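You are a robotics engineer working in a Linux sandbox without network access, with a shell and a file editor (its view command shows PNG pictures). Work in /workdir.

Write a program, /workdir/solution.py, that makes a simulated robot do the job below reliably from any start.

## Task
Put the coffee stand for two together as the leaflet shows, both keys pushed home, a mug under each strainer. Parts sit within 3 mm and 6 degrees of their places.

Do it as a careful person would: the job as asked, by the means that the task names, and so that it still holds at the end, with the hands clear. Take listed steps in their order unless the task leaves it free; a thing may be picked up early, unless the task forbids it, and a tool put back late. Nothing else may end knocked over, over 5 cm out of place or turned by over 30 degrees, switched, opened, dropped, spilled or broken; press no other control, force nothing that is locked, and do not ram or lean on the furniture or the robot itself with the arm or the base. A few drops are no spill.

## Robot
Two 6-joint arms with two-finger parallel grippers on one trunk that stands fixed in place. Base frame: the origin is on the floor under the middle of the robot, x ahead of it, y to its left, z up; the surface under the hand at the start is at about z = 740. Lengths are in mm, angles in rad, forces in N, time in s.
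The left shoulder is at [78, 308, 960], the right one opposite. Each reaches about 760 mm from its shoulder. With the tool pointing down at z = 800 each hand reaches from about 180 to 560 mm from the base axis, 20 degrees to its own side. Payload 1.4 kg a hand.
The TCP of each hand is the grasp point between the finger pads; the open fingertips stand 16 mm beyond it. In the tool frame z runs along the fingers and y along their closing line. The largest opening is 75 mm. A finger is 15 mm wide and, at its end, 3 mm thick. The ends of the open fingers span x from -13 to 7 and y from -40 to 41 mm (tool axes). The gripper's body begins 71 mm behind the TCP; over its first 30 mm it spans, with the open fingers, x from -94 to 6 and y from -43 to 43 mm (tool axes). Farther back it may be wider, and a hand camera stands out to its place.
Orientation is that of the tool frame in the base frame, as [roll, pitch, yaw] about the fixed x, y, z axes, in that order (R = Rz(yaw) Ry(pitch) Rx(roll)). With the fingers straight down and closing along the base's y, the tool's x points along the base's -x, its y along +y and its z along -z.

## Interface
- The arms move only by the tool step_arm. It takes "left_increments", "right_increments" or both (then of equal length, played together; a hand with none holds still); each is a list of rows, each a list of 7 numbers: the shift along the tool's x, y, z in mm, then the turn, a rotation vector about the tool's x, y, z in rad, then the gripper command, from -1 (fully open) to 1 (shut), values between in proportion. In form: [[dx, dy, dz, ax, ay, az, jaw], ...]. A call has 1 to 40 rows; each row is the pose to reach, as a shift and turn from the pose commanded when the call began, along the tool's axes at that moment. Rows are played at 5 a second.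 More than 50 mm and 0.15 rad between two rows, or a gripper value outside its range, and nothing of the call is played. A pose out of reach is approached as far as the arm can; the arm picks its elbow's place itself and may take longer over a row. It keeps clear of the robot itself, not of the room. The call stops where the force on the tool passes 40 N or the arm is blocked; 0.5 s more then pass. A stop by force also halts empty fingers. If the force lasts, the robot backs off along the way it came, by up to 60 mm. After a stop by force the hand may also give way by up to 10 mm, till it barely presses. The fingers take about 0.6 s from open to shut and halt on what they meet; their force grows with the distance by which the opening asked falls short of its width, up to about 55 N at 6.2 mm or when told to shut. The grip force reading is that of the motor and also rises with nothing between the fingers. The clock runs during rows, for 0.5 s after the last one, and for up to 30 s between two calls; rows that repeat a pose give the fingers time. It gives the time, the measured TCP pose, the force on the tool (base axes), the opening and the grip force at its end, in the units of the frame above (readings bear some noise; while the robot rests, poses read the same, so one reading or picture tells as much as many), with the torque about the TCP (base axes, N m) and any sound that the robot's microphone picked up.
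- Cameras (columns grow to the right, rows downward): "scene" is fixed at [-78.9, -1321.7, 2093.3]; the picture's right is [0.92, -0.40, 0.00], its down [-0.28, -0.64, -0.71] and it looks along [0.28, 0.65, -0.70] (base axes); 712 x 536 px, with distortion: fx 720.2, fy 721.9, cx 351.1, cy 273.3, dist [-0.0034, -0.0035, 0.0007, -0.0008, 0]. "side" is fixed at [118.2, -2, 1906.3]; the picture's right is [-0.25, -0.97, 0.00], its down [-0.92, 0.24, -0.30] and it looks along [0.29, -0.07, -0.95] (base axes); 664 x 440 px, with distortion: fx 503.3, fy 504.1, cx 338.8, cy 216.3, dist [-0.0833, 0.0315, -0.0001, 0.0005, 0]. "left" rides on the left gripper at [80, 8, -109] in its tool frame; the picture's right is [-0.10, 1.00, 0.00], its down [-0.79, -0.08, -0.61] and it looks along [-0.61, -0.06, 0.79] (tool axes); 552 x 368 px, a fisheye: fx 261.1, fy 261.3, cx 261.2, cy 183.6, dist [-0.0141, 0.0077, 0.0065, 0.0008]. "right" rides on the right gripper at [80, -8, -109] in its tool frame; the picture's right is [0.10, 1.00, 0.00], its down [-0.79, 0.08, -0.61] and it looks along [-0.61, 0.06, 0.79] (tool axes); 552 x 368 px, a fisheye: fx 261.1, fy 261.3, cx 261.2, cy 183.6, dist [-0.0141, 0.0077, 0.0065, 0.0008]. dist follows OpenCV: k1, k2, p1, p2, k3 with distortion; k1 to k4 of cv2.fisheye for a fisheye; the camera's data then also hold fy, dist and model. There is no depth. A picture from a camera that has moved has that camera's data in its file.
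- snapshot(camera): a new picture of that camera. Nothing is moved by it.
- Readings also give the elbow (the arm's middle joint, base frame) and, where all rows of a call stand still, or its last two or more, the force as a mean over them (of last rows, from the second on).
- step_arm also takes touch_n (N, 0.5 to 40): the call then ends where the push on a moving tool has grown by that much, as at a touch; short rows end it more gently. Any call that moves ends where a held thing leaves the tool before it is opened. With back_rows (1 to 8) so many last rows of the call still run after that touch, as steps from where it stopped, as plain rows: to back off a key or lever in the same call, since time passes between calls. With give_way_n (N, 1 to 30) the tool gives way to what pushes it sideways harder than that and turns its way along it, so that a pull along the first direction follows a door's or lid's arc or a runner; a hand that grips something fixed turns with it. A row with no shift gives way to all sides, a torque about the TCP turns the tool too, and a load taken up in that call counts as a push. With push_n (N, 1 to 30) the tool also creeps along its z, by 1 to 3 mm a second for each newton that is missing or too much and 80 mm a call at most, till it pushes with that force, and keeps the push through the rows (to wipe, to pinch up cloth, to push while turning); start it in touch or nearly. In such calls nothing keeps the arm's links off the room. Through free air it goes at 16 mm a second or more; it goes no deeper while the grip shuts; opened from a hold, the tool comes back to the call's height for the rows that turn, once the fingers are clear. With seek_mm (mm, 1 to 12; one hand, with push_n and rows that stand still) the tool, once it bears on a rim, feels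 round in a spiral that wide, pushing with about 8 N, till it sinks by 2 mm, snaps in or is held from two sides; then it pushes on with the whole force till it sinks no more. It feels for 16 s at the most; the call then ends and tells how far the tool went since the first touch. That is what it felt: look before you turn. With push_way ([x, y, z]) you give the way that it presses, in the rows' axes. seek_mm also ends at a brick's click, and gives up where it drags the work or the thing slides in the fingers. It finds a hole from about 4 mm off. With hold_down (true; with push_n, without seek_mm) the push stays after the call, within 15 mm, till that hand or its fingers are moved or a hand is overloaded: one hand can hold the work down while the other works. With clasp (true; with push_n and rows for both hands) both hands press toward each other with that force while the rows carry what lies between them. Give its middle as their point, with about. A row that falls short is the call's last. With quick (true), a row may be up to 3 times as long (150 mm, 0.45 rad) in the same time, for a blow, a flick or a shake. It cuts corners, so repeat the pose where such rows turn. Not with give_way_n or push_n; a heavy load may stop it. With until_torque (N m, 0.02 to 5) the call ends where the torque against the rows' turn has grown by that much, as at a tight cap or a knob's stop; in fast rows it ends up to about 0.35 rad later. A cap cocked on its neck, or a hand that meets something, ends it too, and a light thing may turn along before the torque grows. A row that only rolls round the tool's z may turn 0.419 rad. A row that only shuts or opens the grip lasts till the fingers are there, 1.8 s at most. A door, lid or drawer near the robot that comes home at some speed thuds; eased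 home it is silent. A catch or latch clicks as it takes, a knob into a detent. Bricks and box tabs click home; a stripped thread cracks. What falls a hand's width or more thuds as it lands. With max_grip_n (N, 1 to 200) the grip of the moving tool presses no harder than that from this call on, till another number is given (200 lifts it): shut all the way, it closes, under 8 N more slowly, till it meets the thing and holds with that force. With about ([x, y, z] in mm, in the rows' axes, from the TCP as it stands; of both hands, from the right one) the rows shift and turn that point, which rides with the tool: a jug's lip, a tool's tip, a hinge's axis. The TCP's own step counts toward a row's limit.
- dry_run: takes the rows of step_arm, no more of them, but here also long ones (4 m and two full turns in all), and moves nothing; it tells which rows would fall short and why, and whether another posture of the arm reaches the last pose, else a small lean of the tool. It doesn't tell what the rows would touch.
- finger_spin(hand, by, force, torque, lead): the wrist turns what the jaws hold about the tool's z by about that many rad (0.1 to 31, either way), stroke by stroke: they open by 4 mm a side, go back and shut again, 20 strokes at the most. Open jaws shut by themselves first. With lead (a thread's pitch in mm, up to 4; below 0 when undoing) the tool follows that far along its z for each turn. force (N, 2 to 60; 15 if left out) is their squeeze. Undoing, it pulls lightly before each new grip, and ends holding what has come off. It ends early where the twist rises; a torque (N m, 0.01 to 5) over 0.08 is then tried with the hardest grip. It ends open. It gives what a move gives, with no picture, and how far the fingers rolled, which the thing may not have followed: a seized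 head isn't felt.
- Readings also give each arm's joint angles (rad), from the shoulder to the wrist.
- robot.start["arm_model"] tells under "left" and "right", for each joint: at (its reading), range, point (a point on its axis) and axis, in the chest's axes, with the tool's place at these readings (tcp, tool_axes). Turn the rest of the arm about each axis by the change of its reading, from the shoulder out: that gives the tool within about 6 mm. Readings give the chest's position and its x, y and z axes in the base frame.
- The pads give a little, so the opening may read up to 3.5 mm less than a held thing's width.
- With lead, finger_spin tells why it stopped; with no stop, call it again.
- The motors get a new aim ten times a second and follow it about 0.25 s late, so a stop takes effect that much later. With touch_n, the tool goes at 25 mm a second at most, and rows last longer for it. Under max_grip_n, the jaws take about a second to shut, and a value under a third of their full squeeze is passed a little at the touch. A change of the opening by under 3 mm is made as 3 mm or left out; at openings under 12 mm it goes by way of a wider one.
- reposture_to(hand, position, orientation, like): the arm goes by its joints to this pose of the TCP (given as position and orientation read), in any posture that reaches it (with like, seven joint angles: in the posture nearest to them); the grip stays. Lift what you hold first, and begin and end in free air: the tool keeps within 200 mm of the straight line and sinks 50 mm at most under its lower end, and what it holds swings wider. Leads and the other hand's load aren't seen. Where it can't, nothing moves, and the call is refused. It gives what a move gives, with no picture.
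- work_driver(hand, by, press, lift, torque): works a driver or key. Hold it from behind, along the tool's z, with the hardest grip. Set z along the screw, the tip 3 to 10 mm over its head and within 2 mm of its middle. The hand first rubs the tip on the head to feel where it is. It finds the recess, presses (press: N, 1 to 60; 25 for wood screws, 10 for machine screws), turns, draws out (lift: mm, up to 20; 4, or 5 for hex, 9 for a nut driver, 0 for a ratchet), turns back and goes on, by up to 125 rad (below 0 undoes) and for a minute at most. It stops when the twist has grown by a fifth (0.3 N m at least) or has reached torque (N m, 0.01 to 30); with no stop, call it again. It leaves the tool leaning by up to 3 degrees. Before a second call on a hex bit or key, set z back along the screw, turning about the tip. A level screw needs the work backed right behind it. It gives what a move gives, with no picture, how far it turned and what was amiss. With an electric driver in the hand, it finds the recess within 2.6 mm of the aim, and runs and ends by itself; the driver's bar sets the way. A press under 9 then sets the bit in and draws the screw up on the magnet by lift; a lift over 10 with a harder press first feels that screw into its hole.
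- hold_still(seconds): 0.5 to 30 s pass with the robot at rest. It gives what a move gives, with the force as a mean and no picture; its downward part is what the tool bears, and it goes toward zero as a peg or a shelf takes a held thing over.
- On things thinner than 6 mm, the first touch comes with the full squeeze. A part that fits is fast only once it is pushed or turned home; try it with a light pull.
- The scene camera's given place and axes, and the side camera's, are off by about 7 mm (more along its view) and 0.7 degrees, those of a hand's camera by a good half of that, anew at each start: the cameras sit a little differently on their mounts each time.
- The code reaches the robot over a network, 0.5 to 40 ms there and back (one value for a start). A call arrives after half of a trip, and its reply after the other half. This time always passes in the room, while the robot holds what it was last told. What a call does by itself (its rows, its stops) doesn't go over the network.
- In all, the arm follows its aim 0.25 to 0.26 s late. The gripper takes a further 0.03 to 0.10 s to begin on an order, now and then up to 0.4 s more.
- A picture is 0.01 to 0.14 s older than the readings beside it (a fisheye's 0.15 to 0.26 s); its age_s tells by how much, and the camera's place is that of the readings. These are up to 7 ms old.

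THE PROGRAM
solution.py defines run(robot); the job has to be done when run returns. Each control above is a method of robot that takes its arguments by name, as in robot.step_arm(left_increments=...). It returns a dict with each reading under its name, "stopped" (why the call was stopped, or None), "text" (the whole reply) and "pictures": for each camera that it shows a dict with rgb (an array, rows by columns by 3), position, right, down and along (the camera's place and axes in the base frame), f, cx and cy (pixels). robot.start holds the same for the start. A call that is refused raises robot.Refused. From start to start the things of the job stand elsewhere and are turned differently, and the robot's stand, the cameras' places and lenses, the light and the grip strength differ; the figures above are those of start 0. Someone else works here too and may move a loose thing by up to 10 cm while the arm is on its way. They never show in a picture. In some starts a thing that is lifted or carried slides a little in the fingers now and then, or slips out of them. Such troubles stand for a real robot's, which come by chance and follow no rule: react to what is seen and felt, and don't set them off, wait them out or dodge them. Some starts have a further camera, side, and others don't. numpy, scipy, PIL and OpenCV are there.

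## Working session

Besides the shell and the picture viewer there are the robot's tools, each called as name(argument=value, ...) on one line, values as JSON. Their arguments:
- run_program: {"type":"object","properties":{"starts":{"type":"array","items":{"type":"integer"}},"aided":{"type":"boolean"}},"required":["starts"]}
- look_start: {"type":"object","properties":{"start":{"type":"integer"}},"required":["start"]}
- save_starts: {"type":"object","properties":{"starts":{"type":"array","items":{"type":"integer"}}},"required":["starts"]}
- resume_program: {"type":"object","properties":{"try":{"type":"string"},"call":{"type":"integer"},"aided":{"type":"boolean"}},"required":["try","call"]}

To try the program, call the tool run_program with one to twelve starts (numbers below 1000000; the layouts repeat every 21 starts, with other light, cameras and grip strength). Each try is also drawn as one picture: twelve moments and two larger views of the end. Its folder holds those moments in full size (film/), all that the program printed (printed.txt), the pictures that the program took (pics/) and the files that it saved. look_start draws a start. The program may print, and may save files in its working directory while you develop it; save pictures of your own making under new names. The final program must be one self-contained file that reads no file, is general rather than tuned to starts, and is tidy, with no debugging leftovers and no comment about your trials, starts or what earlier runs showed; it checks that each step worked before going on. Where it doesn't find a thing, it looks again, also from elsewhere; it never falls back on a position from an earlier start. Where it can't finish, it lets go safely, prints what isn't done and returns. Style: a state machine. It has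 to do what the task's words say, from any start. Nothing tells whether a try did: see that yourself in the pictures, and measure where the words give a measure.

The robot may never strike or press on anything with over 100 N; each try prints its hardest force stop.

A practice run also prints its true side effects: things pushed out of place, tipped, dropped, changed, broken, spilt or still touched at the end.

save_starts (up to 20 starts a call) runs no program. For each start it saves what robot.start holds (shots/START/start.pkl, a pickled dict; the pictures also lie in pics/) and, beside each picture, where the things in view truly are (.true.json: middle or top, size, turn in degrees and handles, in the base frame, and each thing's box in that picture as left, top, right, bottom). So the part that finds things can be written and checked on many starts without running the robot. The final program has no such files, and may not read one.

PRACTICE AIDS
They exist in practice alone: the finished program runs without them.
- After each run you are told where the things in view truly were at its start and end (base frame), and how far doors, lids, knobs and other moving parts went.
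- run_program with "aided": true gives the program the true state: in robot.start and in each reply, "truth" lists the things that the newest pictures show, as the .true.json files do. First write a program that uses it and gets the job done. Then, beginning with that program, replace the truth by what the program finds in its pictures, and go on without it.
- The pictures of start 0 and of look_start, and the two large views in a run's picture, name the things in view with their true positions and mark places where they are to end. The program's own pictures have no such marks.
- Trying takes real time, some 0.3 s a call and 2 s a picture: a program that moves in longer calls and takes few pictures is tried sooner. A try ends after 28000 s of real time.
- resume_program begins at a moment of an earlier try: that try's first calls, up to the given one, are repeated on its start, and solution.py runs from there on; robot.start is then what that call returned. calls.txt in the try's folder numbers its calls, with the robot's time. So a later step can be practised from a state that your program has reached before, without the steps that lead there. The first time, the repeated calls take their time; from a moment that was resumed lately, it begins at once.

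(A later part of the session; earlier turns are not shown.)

```bash
cd /workdir; sed -n 1,290p src/m_machine.py
```

```text
# -------------------------------------------------------------------------------------------- state machine

@dataclass(eq=False)
class Seat:
    """A place on the stand, in the frame of the base, with the part that is fitted there and the goes it took."""
    kind: Kind
    local: np.ndarray
    part: Thing = None
    goes: int = 0


class Assembly:
    """The state machine. Each state is a method that does one step, checks it and gives the next state."""
    PATIENCE = 14  # troubles in a row

    def __init__(self, robot):
        self.robot, self.world = robot, World(robot.start)
        self.arms = {hand: Arm(robot, self.world, hand) for hand in HANDS}
        self.seats = [Seat(KINDS[name], local) for name, places in STEPS for local in places]
        self.base, self.leaflet = self.world.add("base", BASE), self.world.add("leaflet", LEAFLET)
        for seat in sorted(self.seats, key=lambda seat: -seat.kind.shape.radius * (seat.kind.name != "strainer")):
            self.world.add(seat.kind.name, seat.kind.shape)
        self.part = self.move = self.seat = self.watcher = None
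        self.avoided, self.readied, self.doubted = [], [], []
        self.inspections = ["crest", None]  # the steps before which the stand is looked over
        self.troubles = self.goes = self.transfers = 0

    def run(self, state=None):
        state = state or self.survey
        while state:
            try:
                state = self.enter(state)
            except (Trouble, self.robot.Refused) as trouble:
                print("Trouble:", trouble)
                self.troubles += 1
                state = self.recover if self.troubles < self.PATIENCE else self.give_up

    def enter(self, state):
        return state()

    # Seats.

    def open_seats(self, name=None):
        return [seat for seat in self.seats if not seat.part and name in (None, seat.kind.name)]

    def place(self, seat):
        """The pose of a seat, going by the part that bears it."""
        hosts = [other for other in self.seats if other.part and other.kind.name == seat.kind.host]
        if not hosts:
            return self.base.pose @ seat.local
        host = min(hosts, key=lambda other: apart(other.local, seat.local)[0])
        return host.part.pose @ inverse(host.local) @ seat.local

    def misfit(self, part, goal):
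        """How far a part is from a pose, in mm and degrees, leaving out the turns that don't change it."""
        angle = apart(goal @ part.kind.twins, part.pose)[1].min()
        if len(part.kind.twins) > 2:
            angle = np.degrees(np.arccos(min(1, goal[:3, Z] @ part.pose[:3, Z])))
        return length((part.pose - goal)[:3, 3] * [1, 1, 0.7]), angle

    # Looking.

    def look(self, camera, fingers=False):
        """Takes a picture, learns from it, and searches it for the things that are missing."""
        world = self.world
        if camera in HANDS and not world.still:
            self.arms[camera].rest()
            world.still = True
        view = View(self.robot.snapshot(camera=camera)["pictures"][camera], world.cameras[camera])
        if fingers:
            world.observe(view, world.limbs[camera].fingers)
        view.fits = world.observe(view, [thing for thing in world.present() if thing.shape.clear])
        for thing, fit in view.fits.items():
            if thing.status == "loose":
                world.judge(view, thing, fit)
        if view.fisheye and self.sees(view, self.part) and self.part.status in ("loose", "held"):
            world.turn_right(view, self.part, 20)
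        world.map_table(view)
        for thing in world.things:
            if thing.status == "missing":
                world.find(view, thing, thing.kind.rests if thing.kind else SAME, 0.42)
        return view

    def sees(self, view, thing):
        return bool(view) and thing in view.fits and view.fits[thing].quality > GOOD_FIT

    def fixed_cameras(self):
        return sorted(set(self.world.cameras) - set(HANDS), reverse=True)

    def scene(self, hand, *ignored):
        limbs = self.world.limbs
        things = [thing for thing in self.world.present() if thing not in ignored and thing is not limbs[hand].held]
        scene = Scene(things, limbs[OTHER[hand]].balls(margin=ARM_MARGIN))
        if not self.world.named("rack"):
            scene.floor = TABLE + 125
        return scene

    def park(self, hand):
        side, self.watcher = 1 if hand == "left" else -1, None
        goal = pointing(WAIST[hand] + [140, side * 190, 60], side * 55, 20)
        if apart(self.world.limbs[hand].pose, goal)[0] > 30:
            self.arms[hand].travel(goal, self.scene(hand))

    def watch(self, hand, points, beside=None, reserved=()):
        """Brings a free hand's camera to where it shows some points well, and looks. Gives the view, or None.

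        It leaves room for the other arm to take its tool to the reserved poses.
        """
        arm, scene = self.arms[hand], self.scene(hand)
        scene.balls = loft(scene.balls, *[self.world.limbs[OTHER[hand]].balls(tool, ARM_MARGIN) for tool in reserved])
        for goal in vantages(self.world, hand, scene, points, beside)[:3]:
            try:
                arm.travel(goal, self.scene(hand))
                arm.set_gap(75)
                return self.look(hand)
            except Trouble as trouble:
                print("No view:", trouble)
        return None

    def watch_with_either(self, points, beside=None):
        for hand in sorted(HANDS, key=lambda hand: length(points.mean(0) - WAIST[hand])):
            if not self.world.limbs[hand].held:
                if not self.world.limbs[OTHER[hand]].held:
                    self.park(OTHER[hand])
                view = self.watch(hand, points, beside)
                if view:
                    return view
        return None

    def measure_held(self, share=1.0):
        """Sees how the part sits in the fingers, with the other hand's camera too if that is watching or has to."""
        part, hand = self.part, self.world.holder(self.part).hand
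        self.world.loosen(part, share)
        if any([self.sees(self.look(camera), part) for camera in (hand, self.watcher) if camera]):
            return
        self.world.loosen(part, 2.5)
        view = self.watch(OTHER[hand], part.points, self.world.cameras[hand].pose[:3, 3])
        seen = self.sees(view, part) | self.sees(self.look(hand), part)
        self.park(OTHER[hand])
        if not seen:
            raise Trouble(f"the {part.name} doesn't show well in the fingers")

    # Planning.

    def plan(self, part):
        """Plans a part's next move. One that isn't due yet is only moved if it would be hard to take later."""
        seats = self.open_seats(part.name)
        goals = np.array([self.place(seat) for seat in seats]) @ pose(part.kind.short * unit(part.kind.entry))
        before = list(itertools.takewhile(lambda seat: seat not in seats, self.open_seats()))
        self.part, self.move, roomy = part, None, None
        for leeway in (0, 1):
            scene = Scene([thing for thing in self.world.present() if thing is not part])
            scene.leeway = leeway
            planner, stops = Planner(self.world, part, scene, self.avoided), self.world.stops(part)
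            scene.shapes += [(seat.kind.shape, self.place(seat)) for seat in before]
            later = Planner(self.world, part, scene, self.avoided).plan(goals, stops) if before else None
            if later and later.cost < 7 and part.status == "loose":
                return None
            self.move = planner.plan(goals, stops, stop_first=bool(before))
            if later and part.status == "loose" and not (self.move and self.move.cost < later.cost - 1):
                return None
            if self.move and (self.move.ending == "seat" or not self.transfers or part.status == "loose"):
                break
            roomy = self.move = roomy or self.move
        if self.move:
            self.seat = seats[apart(goals, self.move.goal)[0].argmin()]
        return self.move

    def plan_stop(self):
        """Plans to put the held part down wherever that is easiest."""
        part, stops = self.part, self.world.stops(self.part)
        scene = Scene([thing for thing in self.world.present() if thing is not part])
        scene.leeway, self.move, self.troubles = 1, None, self.troubles + 1
        if len(stops):
            planner = Planner(self.world, part, scene)
            costs = planner.costs(stops, (0, 0, self.world.lift(part)), np.isfinite(planner.taking))
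            move = planner.cheapest(costs, stops, "stop")
            self.move = move if np.isfinite(move.cost) else None
        return self.move

    def tool_for(self, placed):
        """The pose of the tool that puts the held part at a pose."""
        return placed @ inverse(self.part.frame.local)

    def goal(self, back=0.0):
        """The pose of the tool that has the held part so far from where the hand is to leave it in its seat."""
        kind, seat = self.part.kind, self.place(self.seat)
        twin = kind.twins[apart(seat @ kind.twins, self.move.goal)[1].argmin()]
        aside = {"key": shift(z=2.2 + max(0, back - 16) / 2), "strainer": shift(y=-min(5, 0.7 + back / 5))}
        return self.tool_for(seat @ twin @ pose((kind.short + back) * unit(kind.entry)) @ aside.get(kind.name, pose()))

    # Taking and leaving.

    def way_out(self, hand, grasp, placed):
        """The pose from which an open hand comes in for a grasp, or to which it leaves."""
        tool, scene = placed @ grasp.tools, self.scene(hand, self.part)
        scene.leeway = 1
        cost, chosen = exit_costs(self.world.limbs[hand].linkage, scene, tool[None], grasp[None])
        return tool @ pose(EXITS[chosen[0] if np.isfinite(cost[0]) else grasp.exits.argmax()])

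    def close_in(self, hand, grasp, target):
        """Comes up to a grasp on a target, looks at the part once more, and puts the open fingers round it."""
        arm, part = self.arms[hand], self.part
        arm.set_gap(min(grasp.openings, arm.limb.gap + 0.3))
        for _ in range(3):
            expected = target()
            arm.travel(self.way_out(hand, grasp, expected), self.scene(hand))
            arm.set_gap(grasp.openings)
            seen = self.sees(self.look(hand), part) or part.status == "fitted"
            distance, angle = apart(expected, target())
            if not seen or part.status == "missing" or distance > 25 or angle > 25:
                raise Trouble(f"the {part.name} isn't where it was")
            if distance < 6 and angle < 6:
                break
        tool, start = target() @ grasp.tools, self.way_out(hand, grasp, target())
        arm.nudge(start)
        arm.glide(between(start, tool, 0.55))
        arm.settle(between(start, tool, 0.55), 1.5, way=unit((tool - start)[:3, 3]))
        arm.glide(tool, 7)
        arm.settle(tool, 1.2)

    def take(self, hand, grasp):
        limb, part = self.world.limbs[hand], self.part
        self.close_in(hand, grasp, lambda: part.pose)
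        self.arms[hand].set_gap(0)
        if not -5 < limb.gap - grasp.widths < 7 or limb.gap < 1:
            self.leave(hand, grasp)
            part.frame.shake(spread((5, 5, 0.5), (1, 1, 8)), part.shape.middle)
            raise Trouble(f"the fingers don't hold the {part.name}")
        self.world.hold(limb, part, grasp)

    def leave(self, hand, grasp):
        """Opens the fingers from a grasp and draws the hand away."""
        arm = self.arms[hand]
        way_out = self.way_out(hand, grasp, arm.limb.pose @ inverse(grasp.tools))
        arm.set_gap(grasp.openings)
        arm.glide(between(arm.limb.pose, way_out, 0.4), 7)
        arm.glide(way_out, 20)

    def let_go(self, status, local, sigmas, parent=None):
        """Leaves the held part, which is then taken to be near a pose."""
        part, limb = self.part, self.world.holder(self.part)
        grasp = replace(limb.grasp, tools=inverse(part.frame.local))
        limb.unload()
        part.put(status, local, sigmas, parent)
        if part.kind.snug:
            self.arms[limb.hand].ease_open(7)
        self.leave(limb.hand, grasp)

    def count_transfer(self):
        self.transfers += 1
        if self.transfers % 7 == 0:
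            raise Trouble(f"the {self.part.name} keeps changing hands")

    def lower(self):
        """Leaves the held part at the stop that is planned."""
        arm, part, goal = self.arms[self.move.hand], self.part, self.move.goal
        lift = self.world.lift(part)
        self.park(OTHER[arm.hand])
        arm.travel(arm.first_in_reach(*shift(z=[lift + 8, lift]) @ self.tool_for(goal)), self.scene(arm.hand))
        self.measure_held()
        arm.settle(shift(z=lift) @ self.tool_for(goal), 1.5)
        arm.glide(shift(z=20 if part.name == "crest" else 11) @ self.tool_for(goal))
        if arm.press(self.tool_for(goal), DOWN, part.frame.local[:3, 3]) > (12 if part.name == "strainer" else 8):
            arm.glide(shift(z=lift) @ self.tool_for(goal))
            raise Trouble(f"the {part.name} meets something on its way down")
        self.let_go("loose", goal, spread((3, 3, 0.5), (0.5, 0.5, 4)))

    # States.

    def survey(self):
        """Finds the things with the fixed cameras, and relates the hands' cameras to them."""
        for hand in HANDS:
            self.park(hand)
        for camera in self.fixed_cameras():
            self.look(camera)
        middle = np.mean([thing.pose[:3, 3] for thing in self.world.present()] or [(500, 0, TABLE)], 0)
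        for hand in HANDS:
            toward = middle - WAIST[hand]
            yaw = np.degrees(np.arctan2(toward[Y], toward[X]))
            for swing, roll in ((0, 0), (-20 * np.sign(yaw), 60 * np.sign(yaw))):
                goal = pose(WAIST[hand]) @ turn(Z, yaw + swing) @ pointing((290, 0, 10), 0, 0, roll)
                self.arms[hand].travel(goal, self.scene(hand))
                self.look(hand, fingers=True)
            self.park(hand)
        return self.locate

    def locate(self):
```

```bash
cd /workdir; sed -n 290,570p src/m_machine.py
```

```text
    def locate(self):
        """Looks from ever new places until every thing is found and has been seen from near by."""
        world, visited = self.world, [np.zeros(2)]
        self.troubles += 1
        for _ in range(40 if self.troubles < self.PATIENCE else 0):
            doubtful = [thing for thing in world.things if thing.status == "loose" and not thing.confirmed]
            missing = [thing for thing in world.things if thing.status == "missing"]
            if set(doubtful) - {self.leaflet}:
                thing = next(thing for thing in doubtful if thing is not self.leaflet)
                thing.looks += 1
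                visited.append(thing.pose[:2, 3])
                view = self.watch_with_either(thing.points)
                if thing.status == "loose" and view and thing.looks > 2 and not self.sees(view, thing):
                    thing.lose()
                thing.confirmed |= thing.status == "loose" and (not view or thing.looks > 2)
            elif missing:
                world.guess_strainer()
                spots = [hint[:3, 3] for thing in missing for hint in thing.hints]
                spots = [spot for spot in spots if cdist([spot[:2]], visited).min() > 30]
                if not spots:
                    table = PLAN[cv2.erode(world.table, np.ones((25, 25))) > 0]
                    spots = [np.r_[table[cdist(table, visited).min(1).argmax()], TABLE]]
                visited.append(spots[0][:2])
                self.watch_with_either(spots[0][None])
            else:
                if not world.named("rack"):
                    world.add_fixtures()
                return self.choose
        print("Not found:", ", ".join(thing.name for thing in world.things if thing.status == "missing"))
        return self.give_up

    def choose(self):
        """Picks the next part in the leaflet's order and plans its first move."""
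        world = self.world
        for hand in HANDS:
            self.park(hand)
        self.look(self.fixed_cameras()[0])
        if any(thing.status == "missing" or thing.kind and not thing.confirmed for thing in world.things):
            return self.locate
        name = self.open_seats()[0].kind.name if self.open_seats() else None
        if name in self.inspections:
            self.inspections.remove(name)
            return self.inspect
        if self.doubted:
            return self.reopen
        if not name:
            return None
        for part in world.named("board") + world.named("key") if name == "post" else ():
            if part.status == "loose" and part not in self.readied:
                if self.plan(part):
                    return self.fetch
                self.readied.append(part)
        parts = [part for part in world.named(name) if part.status == "loose"]
        parts.sort(key=lambda part: (part is not self.part, cdist([part.pose[:3, 3]], list(WAIST.values())).min()))
        for part in parts:
            if self.plan(part):
                return self.fetch
        for part in parts:
            part.confirmed, part.looks = False, 0
        self.troubles += 2
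        raise Trouble(f"no way to bring a {name} to its place")

    def fetch(self):
        """Takes the part and lifts it."""
        arm, lift = self.arms[self.move.hand], self.world.lift(self.part)
        self.park(OTHER[arm.hand])
        self.take(arm.hand, self.move.grasp)
        clear = shift(z=lift) @ arm.limb.pose
        arm.glide(clear, 9)
        arm.settle(clear, 5, self.part.frame.local[:3, 3])
        return self.carry

    def carry(self):
        """Sees how the part sits in the fingers, and plans from there."""
        self.measure_held()
        if not self.plan(self.part) and not self.plan_stop():
            raise Trouble(f"no way on with the {self.part.name}")
        return {"seat": self.bring, "stop": self.set_down, "hand": self.hand_over}[self.move.ending]

    def set_down(self):
        """Puts the part down at a stop, to take it anew."""
        part = self.part
        self.count_transfer()
        self.lower()
        self.look(self.move.hand)
        due = part.name == self.open_seats()[0].kind.name
        return self.fetch if due and part.status == "loose" and self.plan(part) else self.choose

    def hand_over(self):
        """Passes the part to the other hand."""
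        move, part = self.move, self.part
        giver, taker = self.arms[move.hand], self.arms[OTHER[move.hand]]
        self.count_transfer()
        self.park(taker.hand)
        giver.travel(move.goal @ move.grasp.tools, self.scene(giver.hand))
        giver.settle(move.goal @ move.grasp.tools, 3)
        self.measure_held()
        self.take(taker.hand, move.taker)
        self.leave(giver.hand, move.grasp)
        self.park(giver.hand)
        return self.carry

    def bring(self):
        """Brings the part up to its seat, and the other hand's camera to where it shows the two from another side."""
        arm, part = self.arms[self.move.hand], self.part
        entry = length(part.kind.entry)
        self.park(OTHER[arm.hand])
        standoffs = [self.goal(back) for back in (entry + 8, entry, part.kind.engagement + 7)]
        arm.travel(arm.first_in_reach(*standoffs), self.scene(arm.hand))
        arm.settle(arm.first_in_reach(*standoffs[1:]), 2)
        self.measure_held()
        way = -part.pose[:3, :3] @ unit(part.kind.entry)
        nose = part.points[part.points @ way > (part.points @ way).max() - (22 if part.kind.snug else 99)]
        if part.name != "dish":
            points, reserved = loft(nose, nose + 0.4 * entry * way), (self.goal(), self.goal(entry / 2))
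            if self.watch(OTHER[arm.hand], points, arm.limb.camera.pose[:3, 3], reserved):
                self.watcher = OTHER[arm.hand]
        self.goes = 0
        return self.carry if self.misfit(part, self.place(self.seat))[1] > 45 else self.line_up

    def line_up(self):
        """Holds the part just before the rim of its seat, and measures both again."""
        arm, part = self.arms[self.move.hand], self.part
        before = self.goal(part.kind.engagement + 7)
        arm.glide(before, 8)
        arm.settle(before, 1.8, part.frame.local[:3, 3])
        self.goes += 1
        if self.goes > 6:
            raise Trouble(f"the {part.name} doesn't go into its seat")
        if self.watcher or self.goes > 1:
            self.measure_held(0.4)
        return self.insert

    def insert(self):
        """Presses the part gently into its seat. If it lands on the rim, or askew, it is lined up anew."""
        arm, part, kind = self.arms[self.move.hand], self.part, self.part.kind
        way = -self.place(self.seat)[:3, :3] @ unit(kind.entry)
        aside = np.cross(way, RANDOM.normal(size=3)) * 0.6 * (kind.snug and self.goes > 2)
        nose = carry(part.frame.local, [-24 * unit(kind.entry) * bool(kind.short)])[0]
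        gates, guided = ((kind.engagement,), kind.engagement - 5) if kind.snug else ((kind.engagement, 0), -np.inf)
        if kind.name == "strainer":
            arm.glide(self.goal(14), 6)
        lead = 10 + min(self.goes, 4) * kind.snug + (not kind.snug)
        end, rocking = 1.5 if kind.short else -5, kind.snug * (0.3 if kind.name == "board" else 1.3)
        short = arm.press(pose(aside) @ self.goal(), way, nose, gates, guided, end, lead, rocking)
        if short > (5 if kind.short else 3):
            self.base.frame.shake(spread((0.5, 0.5, 0), (0, 0, 0.2)))
            return self.line_up
        self.measure_held(0.4)
        goal = self.goal() @ part.frame.local
        distance, angle = self.misfit(part, pose(0.5 * way * ((part.pose - goal)[:3, 3] @ way)) @ goal)
        tolerance = (6, 6) if kind.snug else (1.3 + 0.2 * self.goes + 0.6 * (kind.name == "dish"), 2.5 + 0.4 * self.goes)
        return self.release if distance < tolerance[0] and angle < tolerance[1] else self.line_up

    def release(self):
        """Lets go of the part in its seat."""
        self.seat.goes += 1
        play = spread((4 if self.part.kind.short else 1.5, 1.5, 1.5), (2, 2, 2 if self.part.kind.snug else 5))
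        self.let_go("fitted", inverse(self.base.pose) @ self.part.pose, play, self.base.frame)
        self.base.frame.shake(spread((1, 1, 0), (0, 0, 0.4)))
        return self.drive if self.part.kind.short else self.check

    def drive(self):
        """Pushes a key home by pinching its head against the tenon, which leaves the stand where it is."""
        part, seat, options = self.part, self.seat, []
        seat.goes += 1
        scene = Scene([thing for thing in self.world.present() if thing is not part])
        scene.leeway = 1
        for hand in HANDS:
            linkage, costs = self.world.limbs[hand].linkage, KEY_PINCHES.costs
            for grasps in (KEY_REACHES, KEY_PINCHES):
                tools = self.place(seat) @ grasps.tools
                costs = costs + np.maximum(posture_costs(linkage, scene, tools, hand_balls(hand, grasps.openings)),
                                           exit_costs(linkage, scene, tools, grasps)[0])
            options.append((costs.min(), hand, costs.argmin()))
        cost, hand, best = min(options)
        if not np.isfinite(cost):
            raise Trouble("no way to push the key home")
        arm, self.move, rise = self.arms[hand], Move(cost, hand, KEY_PINCHES[best], "seat", self.place(seat)), 0
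        self.park(OTHER[hand])
        for _ in range(3):
            self.close_in(hand, KEY_REACHES[best], lambda: self.place(seat) @ shift(z=rise))
            out = arm.pinch(inverse(KEY_REACHES.tools[best]) @ KEY_PINCHES.tools[best], 29) - KEY_PINCHES.widths[best]
            self.leave(hand, replace(KEY_PINCHES[best], openings=np.clip(out + 46, 46, 75)))
            if out > -5:
                part.put("fitted", seat.local @ shift(x=-max(0, out)), spread((3, 0.5, 0.5), 1), self.base.frame)
            if -5 < out < 1.5:
                break
            rise += 2 * np.sign(out)
        return self.check

    def check(self):
        """Measures how the part sits, from more than one side unless its seat guides it, and has it redone if need be."""
        part, seat = self.part, self.seat
        limits = np.maximum((part.kind.allowance, 4.2), (2.8, 5.5) if seat.goes > 2 + bool(part.kind.short) else 0)
        view, sights = self.look(self.move.hand if self.move else "left"), 0
        for _ in range(3):
            sights += self.sees(view, part)
            if sights >= 2 - part.kind.snug and (self.misfit(part, self.place(seat)) < limits).all():
                break
            view = self.watch_with_either(part.points, view.frame.pose[:3, 3] if view else None)
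        if not sights:
            part.lose(*self.place(seat) @ pose(np.outer([0, 0.5, 1], part.kind.entry) * bool(part.kind.short)))
            raise Trouble(f"the {part.name} isn't in its seat")
        if not (self.misfit(part, self.place(seat)) < limits).all():
            if part.kind.short and (self.misfit(part, self.place(seat)) < np.array((30, 15))).all():
                self.troubles += 2
                return self.drive if self.troubles < self.PATIENCE else self.give_up
            part.status = "loose"
            raise Trouble(f"the {part.name} sits badly")
        if part.kind.snug:
            part.put("fitted", seat.local, spread(0.5, 0.15), self.base.frame)
        seat.part, seat.goes, self.avoided, self.troubles, self.transfers = part, 0, [], 0, 0
        return self.choose

    def recover(self):
        """After a trouble: goes on with a part that is still in the fingers, or else looks for it anew."""
        part, limb = self.part, self.world.holder(self.part) if self.part else None
        if self.move:
            self.avoided.append((self.move.hand, self.move.grasp.tools))
        if limb and self.arms[limb.hand].grips():
            return self.carry
        if limb:
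            limb.unload()
            part.lose(*[self.place(seat) for seat in self.open_seats(part.name)])
        elif part and part.status == "fitted" and not self.seat.part:
            return self.check
        elif part and part.status == "loose":
            part.confirmed, part.looks = False, 0
        return self.choose if self.world.named("rack") else self.survey

    def inspect(self):
        """Looks the stand over from both sides. The keys, which slide easily, and what has shifted are checked anew."""
        done = [seat for seat in self.seats if seat.part]
        for seat in done:
            seat.part.frame.shake(spread(0.5, 0.3) if seat.kind.snug else spread((1.5, 1.5, 0.5), (0.7, 0.7, 2)))
        for hand in HANDS:
            self.watch(hand, loft(*[seat.part.points for seat in done]))
            self.park(hand)
        for seat in done:
            distance, angle = self.misfit(seat.part, self.place(seat))
            if distance > 2.8 or angle > 5.5 or seat.kind.short:
                if seat.kind.name in ("mug", "key", "crest", "strainer"):
                    self.doubted.append(seat)
                else:
                    print(f"Not done: a {seat.kind.name} is {distance:.0f} mm and {angle:.0f} degrees from its place.")
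        return self.choose

    def reopen(self):
        """Takes up a seat again, to see how its part sits now."""
        self.seat, self.move = self.doubted.pop(0), None
        self.part, self.seat.part = self.seat.part, None
        self.part.frame.shake(spread((2.5, 0.5, 0.5), 1))
        return self.check

    def give_up(self):
        """Puts down what a hand holds, draws the hands back, and tells what is left to do."""
        for step in (self.put_away, *[partial(self.park, hand) for hand in HANDS]):
            try:
                step()
            except (Trouble, self.robot.Refused) as trouble:
                print("Trouble:", trouble)
        print("Not done:", ", ".join(seat.kind.name for seat in self.open_seats()))
        return None

    def put_away(self):
        limb = self.part and self.world.holder(self.part)
        if limb and self.plan_stop():
            self.lower()
        elif limb:
            self.arms[limb.hand].press(pose([0, 0, TABLE - limb.pose[Z, 3]]) @ limb.pose, DOWN, (0, 0, 0))
            self.let_go("loose", self.part.pose, spread(5, 5))


def run(robot):
    Assembly(robot).run()
```

```bash
cd /workdir; cat src/g_plan.py src/h_arm.py
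```

```text
# ------------------------------------------------------------------------------------------------- planning

FAR, ARM_MARGIN = 30.0, 20.0


class Scene:
    """What an arm has to keep clear of: the table, shapes at their poses, and balls."""

    def __init__(self, things, balls=()):
        self.shapes = [(thing.shape, thing.pose) for thing in things] + [(TRUNK, pose())]
        self.balls, self.floor, self.leeway = balls, TABLE, 0.0

    def clearance(self, balls):
        """The free room round each ball, as far as FAR."""
        centres, radii = balls[..., :3].reshape(-1, 3), balls[..., 3].ravel()
        room = np.minimum(centres[:, Z] - self.floor, FAR + radii)
        for shape, placed in self.shapes:
            corners, near = carry(placed, shape.corners), np.arange(len(centres))
            middle, half = (corners.max(0) + corners.min(0)) / 2, np.ptp(corners, axis=0) / 2
            for axis in (Y, X, Z):
                near = near[np.abs(centres[near, axis] - middle[axis]) < half[axis] + room[near]]
            room[near] = np.minimum(room[near], shape.distance(carry(inverse(placed), centres[near])))
        if len(self.balls):
            room = np.minimum(room, (cdist(centres, self.balls[:, :3]) - self.balls[:, 3]).min(1))
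        return (room - radii).reshape(balls.shape[:-1])


def posture_costs(linkage, scene, tools, in_hand):
    """How awkward poses of the tool are, by the room left to joints, fingers and arm; infinite where there is none."""
    angles, room = linkage.reach(tools)
    costs = np.full(len(tools), np.inf)
    good = np.flatnonzero(room > 0.05 - 0.035 * scene.leeway)
    for some in np.array_split(good, len(good) // 1000 + 1) if len(good) else ():
        balls = arm_balls(linkage.hand, angles[some], in_hand[some] if in_hand.ndim == 3 else in_hand)
        clearance = scene.clearance(place_balls(linkage.stance, balls))
        fingers, rest = clearance[:, :len(FINGER_BALLS)].min(1), clearance[:, len(FINGER_BALLS):].min(1)
        cost = 0.1 / room[some].clip(0.03) + 2 / fingers.clip(1, 7) + 10 / rest.clip(1, 25)
        costs[some] = np.where((fingers > 1.5 - scene.leeway) & (rest > 6 - 4 * scene.leeway), cost, np.inf)
    return costs


def route(limb, scene, goal, margin, stride):
    """True joint angles, close together, from where the arm is to the goal, with the clearance at each; or None.

    The way keeps a margin, except near its ends, and prefers legs that are shorter than the stride.
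    """
    linkage, in_hand = limb.linkage, limb.hand_and_load()

    def measure(angles):
        return scene.clearance(place_balls(linkage.stance, arm_balls(limb.hand, angles, in_hand))).min(-1)

    ends = np.array([linkage.true_angles, goal])
    tools, spare = forward(limb.hand, ends)[0], measure(ends)

    def wanted(angles):
        away = length(forward(limb.hand, angles)[0][:, None, :3, 3] - tools[:, :3, 3])
        return np.minimum((spare - 2 + 0.15 * away).min(1), margin)

    raised = flat(shift(*grid((0, -50, -110), (-50, 0, 50), (30, 70, 130, 200)))[:, None] @ tools)
    raised, room = backward(limb.hand, raised)
    folded = np.repeat(ends, 18, 0)
    folded[:, 1:4] = np.tile(np.radians(np.transpose(grid((-20, 5, 30), (60, 100, 140), (20, 70)))), (2, 1))
    nodes = loft(ends, raised[room > 0.1], folded)
    pairs = nodes[RANDOM.integers(len(nodes), size=(2, 150))]
    mixed = pairs[0] + RANDOM.random((150, 6)) * (pairs[1] - pairs[0]) + RANDOM.normal(size=(150, 6)) * 0.25
    nodes = loft(nodes, mixed.clip(LOWEST + [0, 0.2, 0.5, 0.2, 0.3, 0.1], HIGHEST - [0, 0.2, 0.3, 0.2, 0.3, 0.1]))
    nodes = nodes[measure(nodes) > wanted(nodes)]
    travel = cdist(*[nodes * [450, 450, 350, 260, 220, 130]] * 2)
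    weights, checked = travel * (1 + travel / stride) + 30, {}
    while len(checked) < 250:
        _, parents = dijkstra(weights, indices=1, return_predecessors=True)
        if parents[0] < 0:
            break
        legs, at = [], 0
        while at != 1:
            leg = at, parents[at]
            if leg not in checked:
                angles = np.linspace(*nodes[list(leg)], int(travel[leg] / 14) + 2)[1:]
                checked[leg] = angles, measure(angles)
                if (checked[leg][1] < wanted(angles)).any():
                    weights[leg] = weights[leg[::-1]] = np.inf
                    break
            legs.append(checked[leg])
            at = parents[at]
        else:
            return tuple(map(np.concatenate, zip(*legs)))
    return None


@dataclass
class Move:
    """A hand takes a part by a grasp to a goal: its seat, a stop on the way, or the other hand's grasp."""
    cost: float
    hand: str
    grasp: Grasps
    ending: str
    goal: np.ndarray
    taker: Grasps = None


def exit_costs(linkage, scene, tools, grasps):
    """For grasps at these poses: the cost of the first of the EXITS that is free, and which one that is."""
    costs, chosen = np.full(len(tools), np.inf), np.zeros(len(tools), int)
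    for index, way in enumerate(EXITS):
        left = np.flatnonzero((costs > 2 + 0.1 * index) & grasps.exits[:, index])
        worst = np.zeros(len(left))
        for share in (1, 0.6, 0.25):
            balls = hand_balls(linkage.hand, grasps.openings[left])
            worst = np.maximum(worst, posture_costs(linkage, scene, tools[left] @ pose(share * way), balls))
            better = worst + 0.1 * index < costs[left]
            left, worst = left[better], worst[better]
        costs[left], chosen[left] = worst + 0.1 * index, index
    return costs, chosen


def shortlist(costs, count):
    """Marks a varied choice of the cheaper ones among finite costs."""
    chosen = np.argsort(costs + RANDOM.exponential(2, costs.shape), None)[:count]
    return np.isin(np.arange(costs.size), chosen).reshape(costs.shape) & np.isfinite(costs)


class Planner:
    """Finds the first move of the cheapest chain that takes a part from where it is to one of some seats."""
    STOP, HAND_OVER = 2.5, 3.0

    def __init__(self, world, part, scene, avoided=()):
        self.world, self.part, self.kind, self.scene = world, part, part.kind, scene
        self.grasps = self.kind.grasps
        holder = world.holder(part)
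        if holder:
            self.grasps += replace(holder.grasp, tools=inverse(part.frame.local))[None]
            self.taking = np.full((2, len(self.grasps)), np.inf)
            self.taking[HANDS.index(holder.hand), -1] = 0
        else:
            self.taking = self.costs(part.pose[None], (0, 0, world.lift(part)))[0]
        for hand, tool in avoided:
            distance, angle = apart(self.grasps.tools, tool)
            self.taking[HANDS.index(hand), (distance < 15) & (angle < 20)] += 2

    def costs(self, placements, way, wanted=True):
        """For each placement, hand and grasp: the cost of coming in open and of leaving along a way, or back."""
        result = np.full((len(placements), 2, len(self.grasps)), np.inf, np.float32)
        for side, hand in enumerate(HANDS):
            linkage = self.world.limbs[hand].linkage
            place, index = np.nonzero(np.broadcast_to(wanted, result.shape)[:, side])
            tools = placements[place] @ self.grasps.tools[index]
            ways, worst = np.broadcast_to(way, (len(placements), 3))[place], np.zeros(len(place))
            left = np.flatnonzero(linkage.reach(tools)[1] > 0)
            for share in (0, 1, 0.4) if np.any(way) else (0,):
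                balls = hand_balls(hand, (self.grasps.widths if share else self.grasps.openings)[index[left]])
                cost = posture_costs(linkage, self.scene, pose(share * ways[left]) @ tools[left], balls)
                worst[left] = np.maximum(worst[left], cost)
                left = left[np.isfinite(cost)]
            leaving = exit_costs(linkage, self.scene, tools[left], self.grasps[index[left]])[0]
            result[place[left], side, index[left]] = np.maximum(worst[left], leaving)
        return result + np.float32(self.grasps.costs)

    def cheapest(self, costs, goals, ending):
        total = costs + self.taking
        goal, side, grasp = np.unravel_index(total.argmin(), total.shape)
        return Move(total.min(), HANDS[side], self.grasps[grasp], ending, goals[goal])

    def plan(self, seats, stops, stop_first=False):
        """The first move, or None. Stops are places where the part can be put down and taken anew."""
        twins = self.kind.twins[:1] if len(self.kind.twins) > 2 else self.kind.twins
        seats = flat(seats[:, None] @ self.kind.twins)
        ways = seats[:, :3, :3] @ self.kind.entry
        direct = self.costs(seats, ways, shortlist(self.taking, 300 if len(twins) < len(self.kind.twins) else 9999))
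        best = self.cheapest(direct + (np.inf if stop_first else 0), seats, "seat")
        if best.cost > self.taking.min() + self.STOP + 3.5:
            some = slice(None, None, len(self.kind.twins) // len(twins))
            to_go = self.costs(seats[some], ways[some]).min(0)
            if not stop_first:
                best = min(best, self.hand_over(self.taking, to_go)[0], key=lambda move: move.cost)
            for extra in (0, 250) if len(stops) and np.isfinite(to_go).any() else ():
                wanted = shortlist(self.taking, 70) | shortlist(to_go, 70) | shortlist(np.zeros(to_go.shape), extra)
                stopping, onward = self.costs(stops, (0, 0, self.world.lift(self.part)), wanted), to_go
                for _ in range(3):
                    via = stopping + (stopping + onward).min((1, 2))[:, None, None] + self.STOP
                    onward = np.minimum(onward, via.min(0))
                best = min(best, self.cheapest(via, stops, "stop"), key=lambda move: move.cost)
                if np.isfinite(best.cost):
                    break
            if not np.isfinite(best.cost) and not stop_first:
                best = self.hand_over(self.taking, self.hand_over(np.zeros(to_go.shape), to_go, 120)[1])[0]
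        return best if np.isfinite(best.cost) else None

    def hand_over(self, so_far, to_go, count=40):
        """The cheapest move that passes the part, in the air, from grasps with these costs so far to grasps with
        these still to go; and for each giving grasp the cost of going on in that way."""
        best, grasps, onward = Move(np.inf, "", None, "hand", None), self.grasps, np.full(to_go.shape, np.inf)
        spots = shift(*grid((300, 380), (-110, 0, 110), (1000, 1080)))
        goals = spots[RANDOM.integers(len(spots), size=300)] @ pose(axes=Rotation.random(300, RANDOM).as_matrix())
        goals = goals @ pose(-self.kind.shape.middle)
        goals = goals[self.scene.clearance(place_balls(goals, self.kind.shape.skin)).min(1) > 25]
        for side, hand in enumerate(HANDS):
            givers, takers = np.flatnonzero(shortlist(so_far[side], count)), np.flatnonzero(shortlist(to_go[1 - side], 40))
            if not len(givers) or not len(takers):
                continue
            giving = place_balls(grasps.tools[givers], hand_balls(hand, grasps.openings[givers]))
            taking = place_balls(grasps.tools[takers], hand_balls(OTHER[hand], grasps.openings[takers]))
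            gaps = np.array([gap_between(balls, taking) for balls in giving])
            wanted = np.zeros(to_go.shape, bool)
            wanted[side, givers], wanted[1 - side, takers] = gaps.max(1) > 10, gaps.max(0) > 10
            costs = self.costs(goals, (0, 0, 0), wanted)
            total = ((costs[:, side] + so_far[side])[:, givers, None] + self.HAND_OVER
                     + (costs[:, 1 - side] + to_go[1 - side])[:, None, takers]
                     + np.where(gaps > 10, 20 / gaps.clip(1, 40), np.inf))
            onward[side, givers] = total.min((0, 2))
            for index in np.argsort(total, None)[:200]:
                goal, giver, taker = np.unravel_index(index, total.shape)
                move = Move(total.flat[index], hand, grasps[givers[giver]], "hand", goals[goal], grasps[takers[taker]])
                if move.cost < best.cost and self.arms_apart(move):
                    best = move
        return best, onward

    def arms_apart(self, move):
        """Whether the arms keep clear of each other while the one comes in for a part and the other leaves it."""
        def balls(hand, grasp, share):
            linkage = self.world.limbs[hand].linkage
            angles = linkage.reach(move.goal @ grasp.tools @ pose(share * EXITS[grasp.exits.argmax()]))[0]
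            return place_balls(linkage.stance, arm_balls(hand, angles, hand_balls(hand, grasp.openings)))

        for first, second in ((0, 0), (0, 0.5), (0, 1), (0.5, 0), (1, 0)):
            giving, taking = balls(move.hand, move.grasp, first), balls(OTHER[move.hand], move.taker, second)
            rest = len(FINGER_BALLS)
            if gap_between(giving, taking) < 10 or gap_between(giving[rest:], taking[rest:]) < 30:
                return False
        return True


def gap_between(balls, others):
    """The least gap between some balls and each stack of others."""
    gaps = cdist(others[..., :3].reshape(-1, 3), balls[:, :3]) - balls[:, 3]
    return (gaps.min(1).reshape(others.shape[:-1]) - others[..., 3]).min(-1)


def vantages(world, hand, scene, points, beside=None):
    """Poses of the tool, best first, from which its camera shows some points; if asked, across another's view."""
    limb, middle, size = world.limbs[hand], points.mean(0), length(np.ptp(points, axis=0))
    yaw, pitch, roll, way = grid(np.arange(0, 360, 20), (0, 20, 40, 60, 80), (-90, -45, 0, 45, 90), (50, 100, 160, 230))
    tools = pointing(middle, yaw, pitch, roll) @ shift(-35, 0, -way)
    in_hand = hand_balls(hand, 75.0) + [0, 0, 0, 12]
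    costs = posture_costs(limb.linkage, scene, tools, in_hand) + np.abs(way - 50 - size / 4) / 60
    eyes = (tools @ limb.camera.local)[:, :3, 3]
    sights = unit(eyes - middle)
    costs += 2 * np.abs(sights[:, Z] - (0.8 if beside is None else 0.5)) + RANDOM.random(len(costs)) * 0.7
    if beside is not None:
        costs += 4 * np.abs(sights @ unit(beside - middle)) ** 2
    best = np.argsort(costs)[:min(60, np.isfinite(costs).sum())]
    shapes = [(thing.shape, thing.pose) for thing in world.present()]
    blockers, points = Blockers(shapes, world.limbs[OTHER[hand]].balls()), RANDOM.permutation(points)[:60]
    hidden = np.array([blockers.hide(eyes[index], points + 25 * sights[index]).mean() for index in best])
    return tools[best[np.argsort(costs[best] + 5 * hidden)]]


# --------------------------------------------------------------------------------------------------- motion

class Trouble(Exception):
    """A step didn't work out."""


def between(start, end, shares):
    step = to_twist(inverse(start) @ end)
    return start @ from_twist(np.multiply.outer(shares, step))


class Arm:
    """Moves one arm. Its joints are soft, so fine moves are corrected by the readings as they go."""

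    def __init__(self, robot, world, hand):
        self.robot, self.world, self.hand, self.limb = robot, world, hand, world.limbs[hand]
        self.aim, self.gap, self.goal = self.limb.reading, self.limb.gap, None

    def send(self, aims, gaps=None):
        """Commands these poses, a row each, and openings with them. Tells whether all were played."""
        gaps = np.full(len(aims), self.gap) if gaps is None else gaps
        rows = np.c_[to_twist(inverse(self.aim) @ aims), np.clip(1 - gaps / 37.5, -1, 1)]
        reply = self.robot.step_arm(**{self.hand + "_increments": rows.tolist()})
        self.world.read(reply)
        played = not reply["stopped"] and "as far as the arm can" not in reply["text"]
        self.aim, self.gap, self.goal = aims[-1] if played else self.limb.reading, gaps[-1], None
        return played

    def play(self, aims):
        played = self.send(aims)
        if self.limb.held and not self.grips():
            raise Trouble(f"the {self.limb.held.name} has left the fingers")
        if not played:
            raise Trouble(f"the {self.hand} arm was stopped")

    def grips(self):
        return self.limb.gap > self.limb.grasp.widths / 2 - 1

    def rest(self):
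        self.play(self.aim[None])

    def set_gap(self, gap):
        if abs(self.gap - gap) > 1.5:
            self.send(np.repeat([self.aim], 3, 0), np.full(3, gap))

    def pinch(self, step, gap):
        """Closes to an opening while the tool makes a step, squeezes, and eases off again. Gives the least gap."""
        shares = np.minimum(np.arange(1, 19) / 14, 1)
        gaps = self.gap + shares * (gap - self.gap) - 8 * (np.arange(18) >= 14)
        self.send(between(self.aim, self.aim @ step, shares), gaps)
        least = self.limb.gap
        self.ease_open(15)
        return least

    def ease_open(self, by):
        """Opens the fingers bit by bit, so that nothing springs back."""
        gaps = np.repeat(self.limb.gap + np.arange(-3, by, 3.2), 3).clip(0, 75)
        self.send(np.repeat([self.aim], len(gaps), 0), gaps)

    def first_in_reach(self, *goals):
        return next((goal for goal in goals if self.limb.linkage.reach(goal)[1] > 0.03), goals[-1])

    def travel(self, goal, scene):
        """Takes the tool through free space to a pose; the closer the quarters, the slower."""
        linkage = self.limb.linkage
        angles, room = linkage.reach(goal)
        tries = ((22, np.inf), (18, 200), (12, 100), (8, 100)) if room > 0 else ()
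        found = next(filter(None, (route(self.limb, scene, angles, *terms) for terms in tries)), None)
        if not found:
            raise Trouble(f"the {self.hand} arm has no free way")
        path, clearance = loft(linkage.true_angles, found[0]), found[1]
        tools = forward(self.hand, path)[0]
        distance, angle = apart(tools[:-1], tools[1:])
        effort = np.r_[0, np.cumsum(np.maximum(distance / 42, angle / 6.2) / (clearance / 24).clip(0.3, 1))]
        marks = np.linspace(0, effort[-1], int(effort[-1]) + 2)[1:]
        aims = np.array([linkage.reading_at(angles) for angles in np.stack([np.interp(marks, effort, q) for q in path.T], 1)])
        aims = np.concatenate([between(self.aim, self.limb.reading, [0.5]), aims])
        for some in np.array_split(aims, len(aims) // 21 + 1):
            self.play(some)

    def nudge(self, goal, rows=1, gain=0.7):
        """Commands the step from the last goal to a new one near by, and a share of what the tool still lacked."""
        linkage, reading = self.limb.linkage, self.limb.reading
        start = reading if self.goal is None else between(self.goal, reading, gain)
        target = linkage.reading_at(linkage.reach(goal)[0])
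        angles = backward(self.hand, self.aim @ inverse(start) @ target)[0]
        aim = forward(self.hand, angles.clip(LOWEST + 0.005, HIGHEST - 0.005))[0]
        distance, angle = apart(self.aim, aim)
        rows = int(max(rows, distance / 15 + 1, angle / 4 + 1))
        self.play(between(self.aim, aim, np.arange(1, rows + 1) / rows))
        self.goal = target

    def settle(self, goal, within, point=(0, 0, 0), way=np.zeros(3)):
        """Corrects the tool's pose until a point that rides with it is within so many mm, or more along a way."""
        for _ in range(5):
            error = carry(self.limb.pose, [point])[0] - carry(goal, [point])[0]
            if length(error - 0.7 * way * (error @ way)) < within and apart(self.limb.pose, goal)[1] < 0.7 * within:
                break
            self.nudge(goal, 2)

    def glide(self, goal, stride=12):
        """Goes straight to a pose in short steps."""
        start = self.limb.pose
        count = int(apart(start, goal)[0] / stride) + 1
        for step in between(start, goal, np.arange(1, count + 1) / count):
            self.nudge(step)

    def rock(self, way, point, degrees):
        """Turns the tool about a line along a way through a point, and takes it round a small circle across that."""
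        hinge, first = pose(carry(self.limb.reading, [point])[0]), unit(np.cross(way, RANDOM.normal(size=3)))
        turned = hinge @ from_twist(np.r_[0, 0, 0, way * np.radians(degrees)]) @ inverse(hinge) @ self.aim
        circle = np.array([first, np.cross(way, first), -first, np.cross(first, way), first, 0 * way])
        self.play(pose(2.5 * circle) @ turned)

    def press(self, goal, way, point, gates=(), guided=-np.inf, end=-5, lead=11, rocking=0):
        """Creeps along a direction through a pose until something holds the tool back, and then eases off.

        Before each gate, a distance from the pose, it waits for a point that rides with the tool to come into line.
        Over the last guided mm the work leads the tool sideways, and the push may be firmer. The command runs ahead
        of the tool by the lead at most. Held up before that, the tool rocks to and fro by ever more steps of so many
        degrees. Gives the distance by which the point stopped short.
        """
        def lack():
            return carry(goal, [point])[0] - carry(self.limb.pose, [point])[0]

        def advance(stride):
            moved = max(0, least - lack() @ way)
            return least - moved, max(0, ahead + stride - 2.5 * moved)

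        ahead, touching, least, waits = 0, self.aim, lack() @ way, 0
        turns = [rocking * steps for steps in (-4, 3, -2, 1, 0) if rocking]
        while ahead < (18 if end < 0 and least < guided else lead) and least > end:
            if least < guided:
                goal = pose(way * (lack() @ way)) @ between(self.limb.pose, pose(-way * (lack() @ way)) @ goal, 0.7)
            short, stride = lack() @ way, 3.5
            if any(-1 < short - gate < 5 for gate in gates):
                stride = 2 * (waits > 6 or ahead > 4 or length(lack() - short * way) < 0.7)
            waits = (waits + (not stride)) * (stride < 3)
            if self.goal is not None:
                self.goal = pose(way * ((self.limb.reading - self.goal)[:3, 3] @ way)) @ self.goal
            self.nudge(pose(way * (stride - short)) @ goal, gain=0.5)
            least, ahead = advance(stride)
            while turns and ahead >= lead and least > guided:
                self.rock(way, point, turns.pop())
                least, ahead = advance(0) if least - lack() @ way > 1 else (least, ahead)
                goal = pose(way * (lack() @ way)) @ self.limb.pose
            if ahead < 4.2:
                touching = self.aim
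        self.play(between(self.aim, touching, [0.5, 1]))
        return least
```

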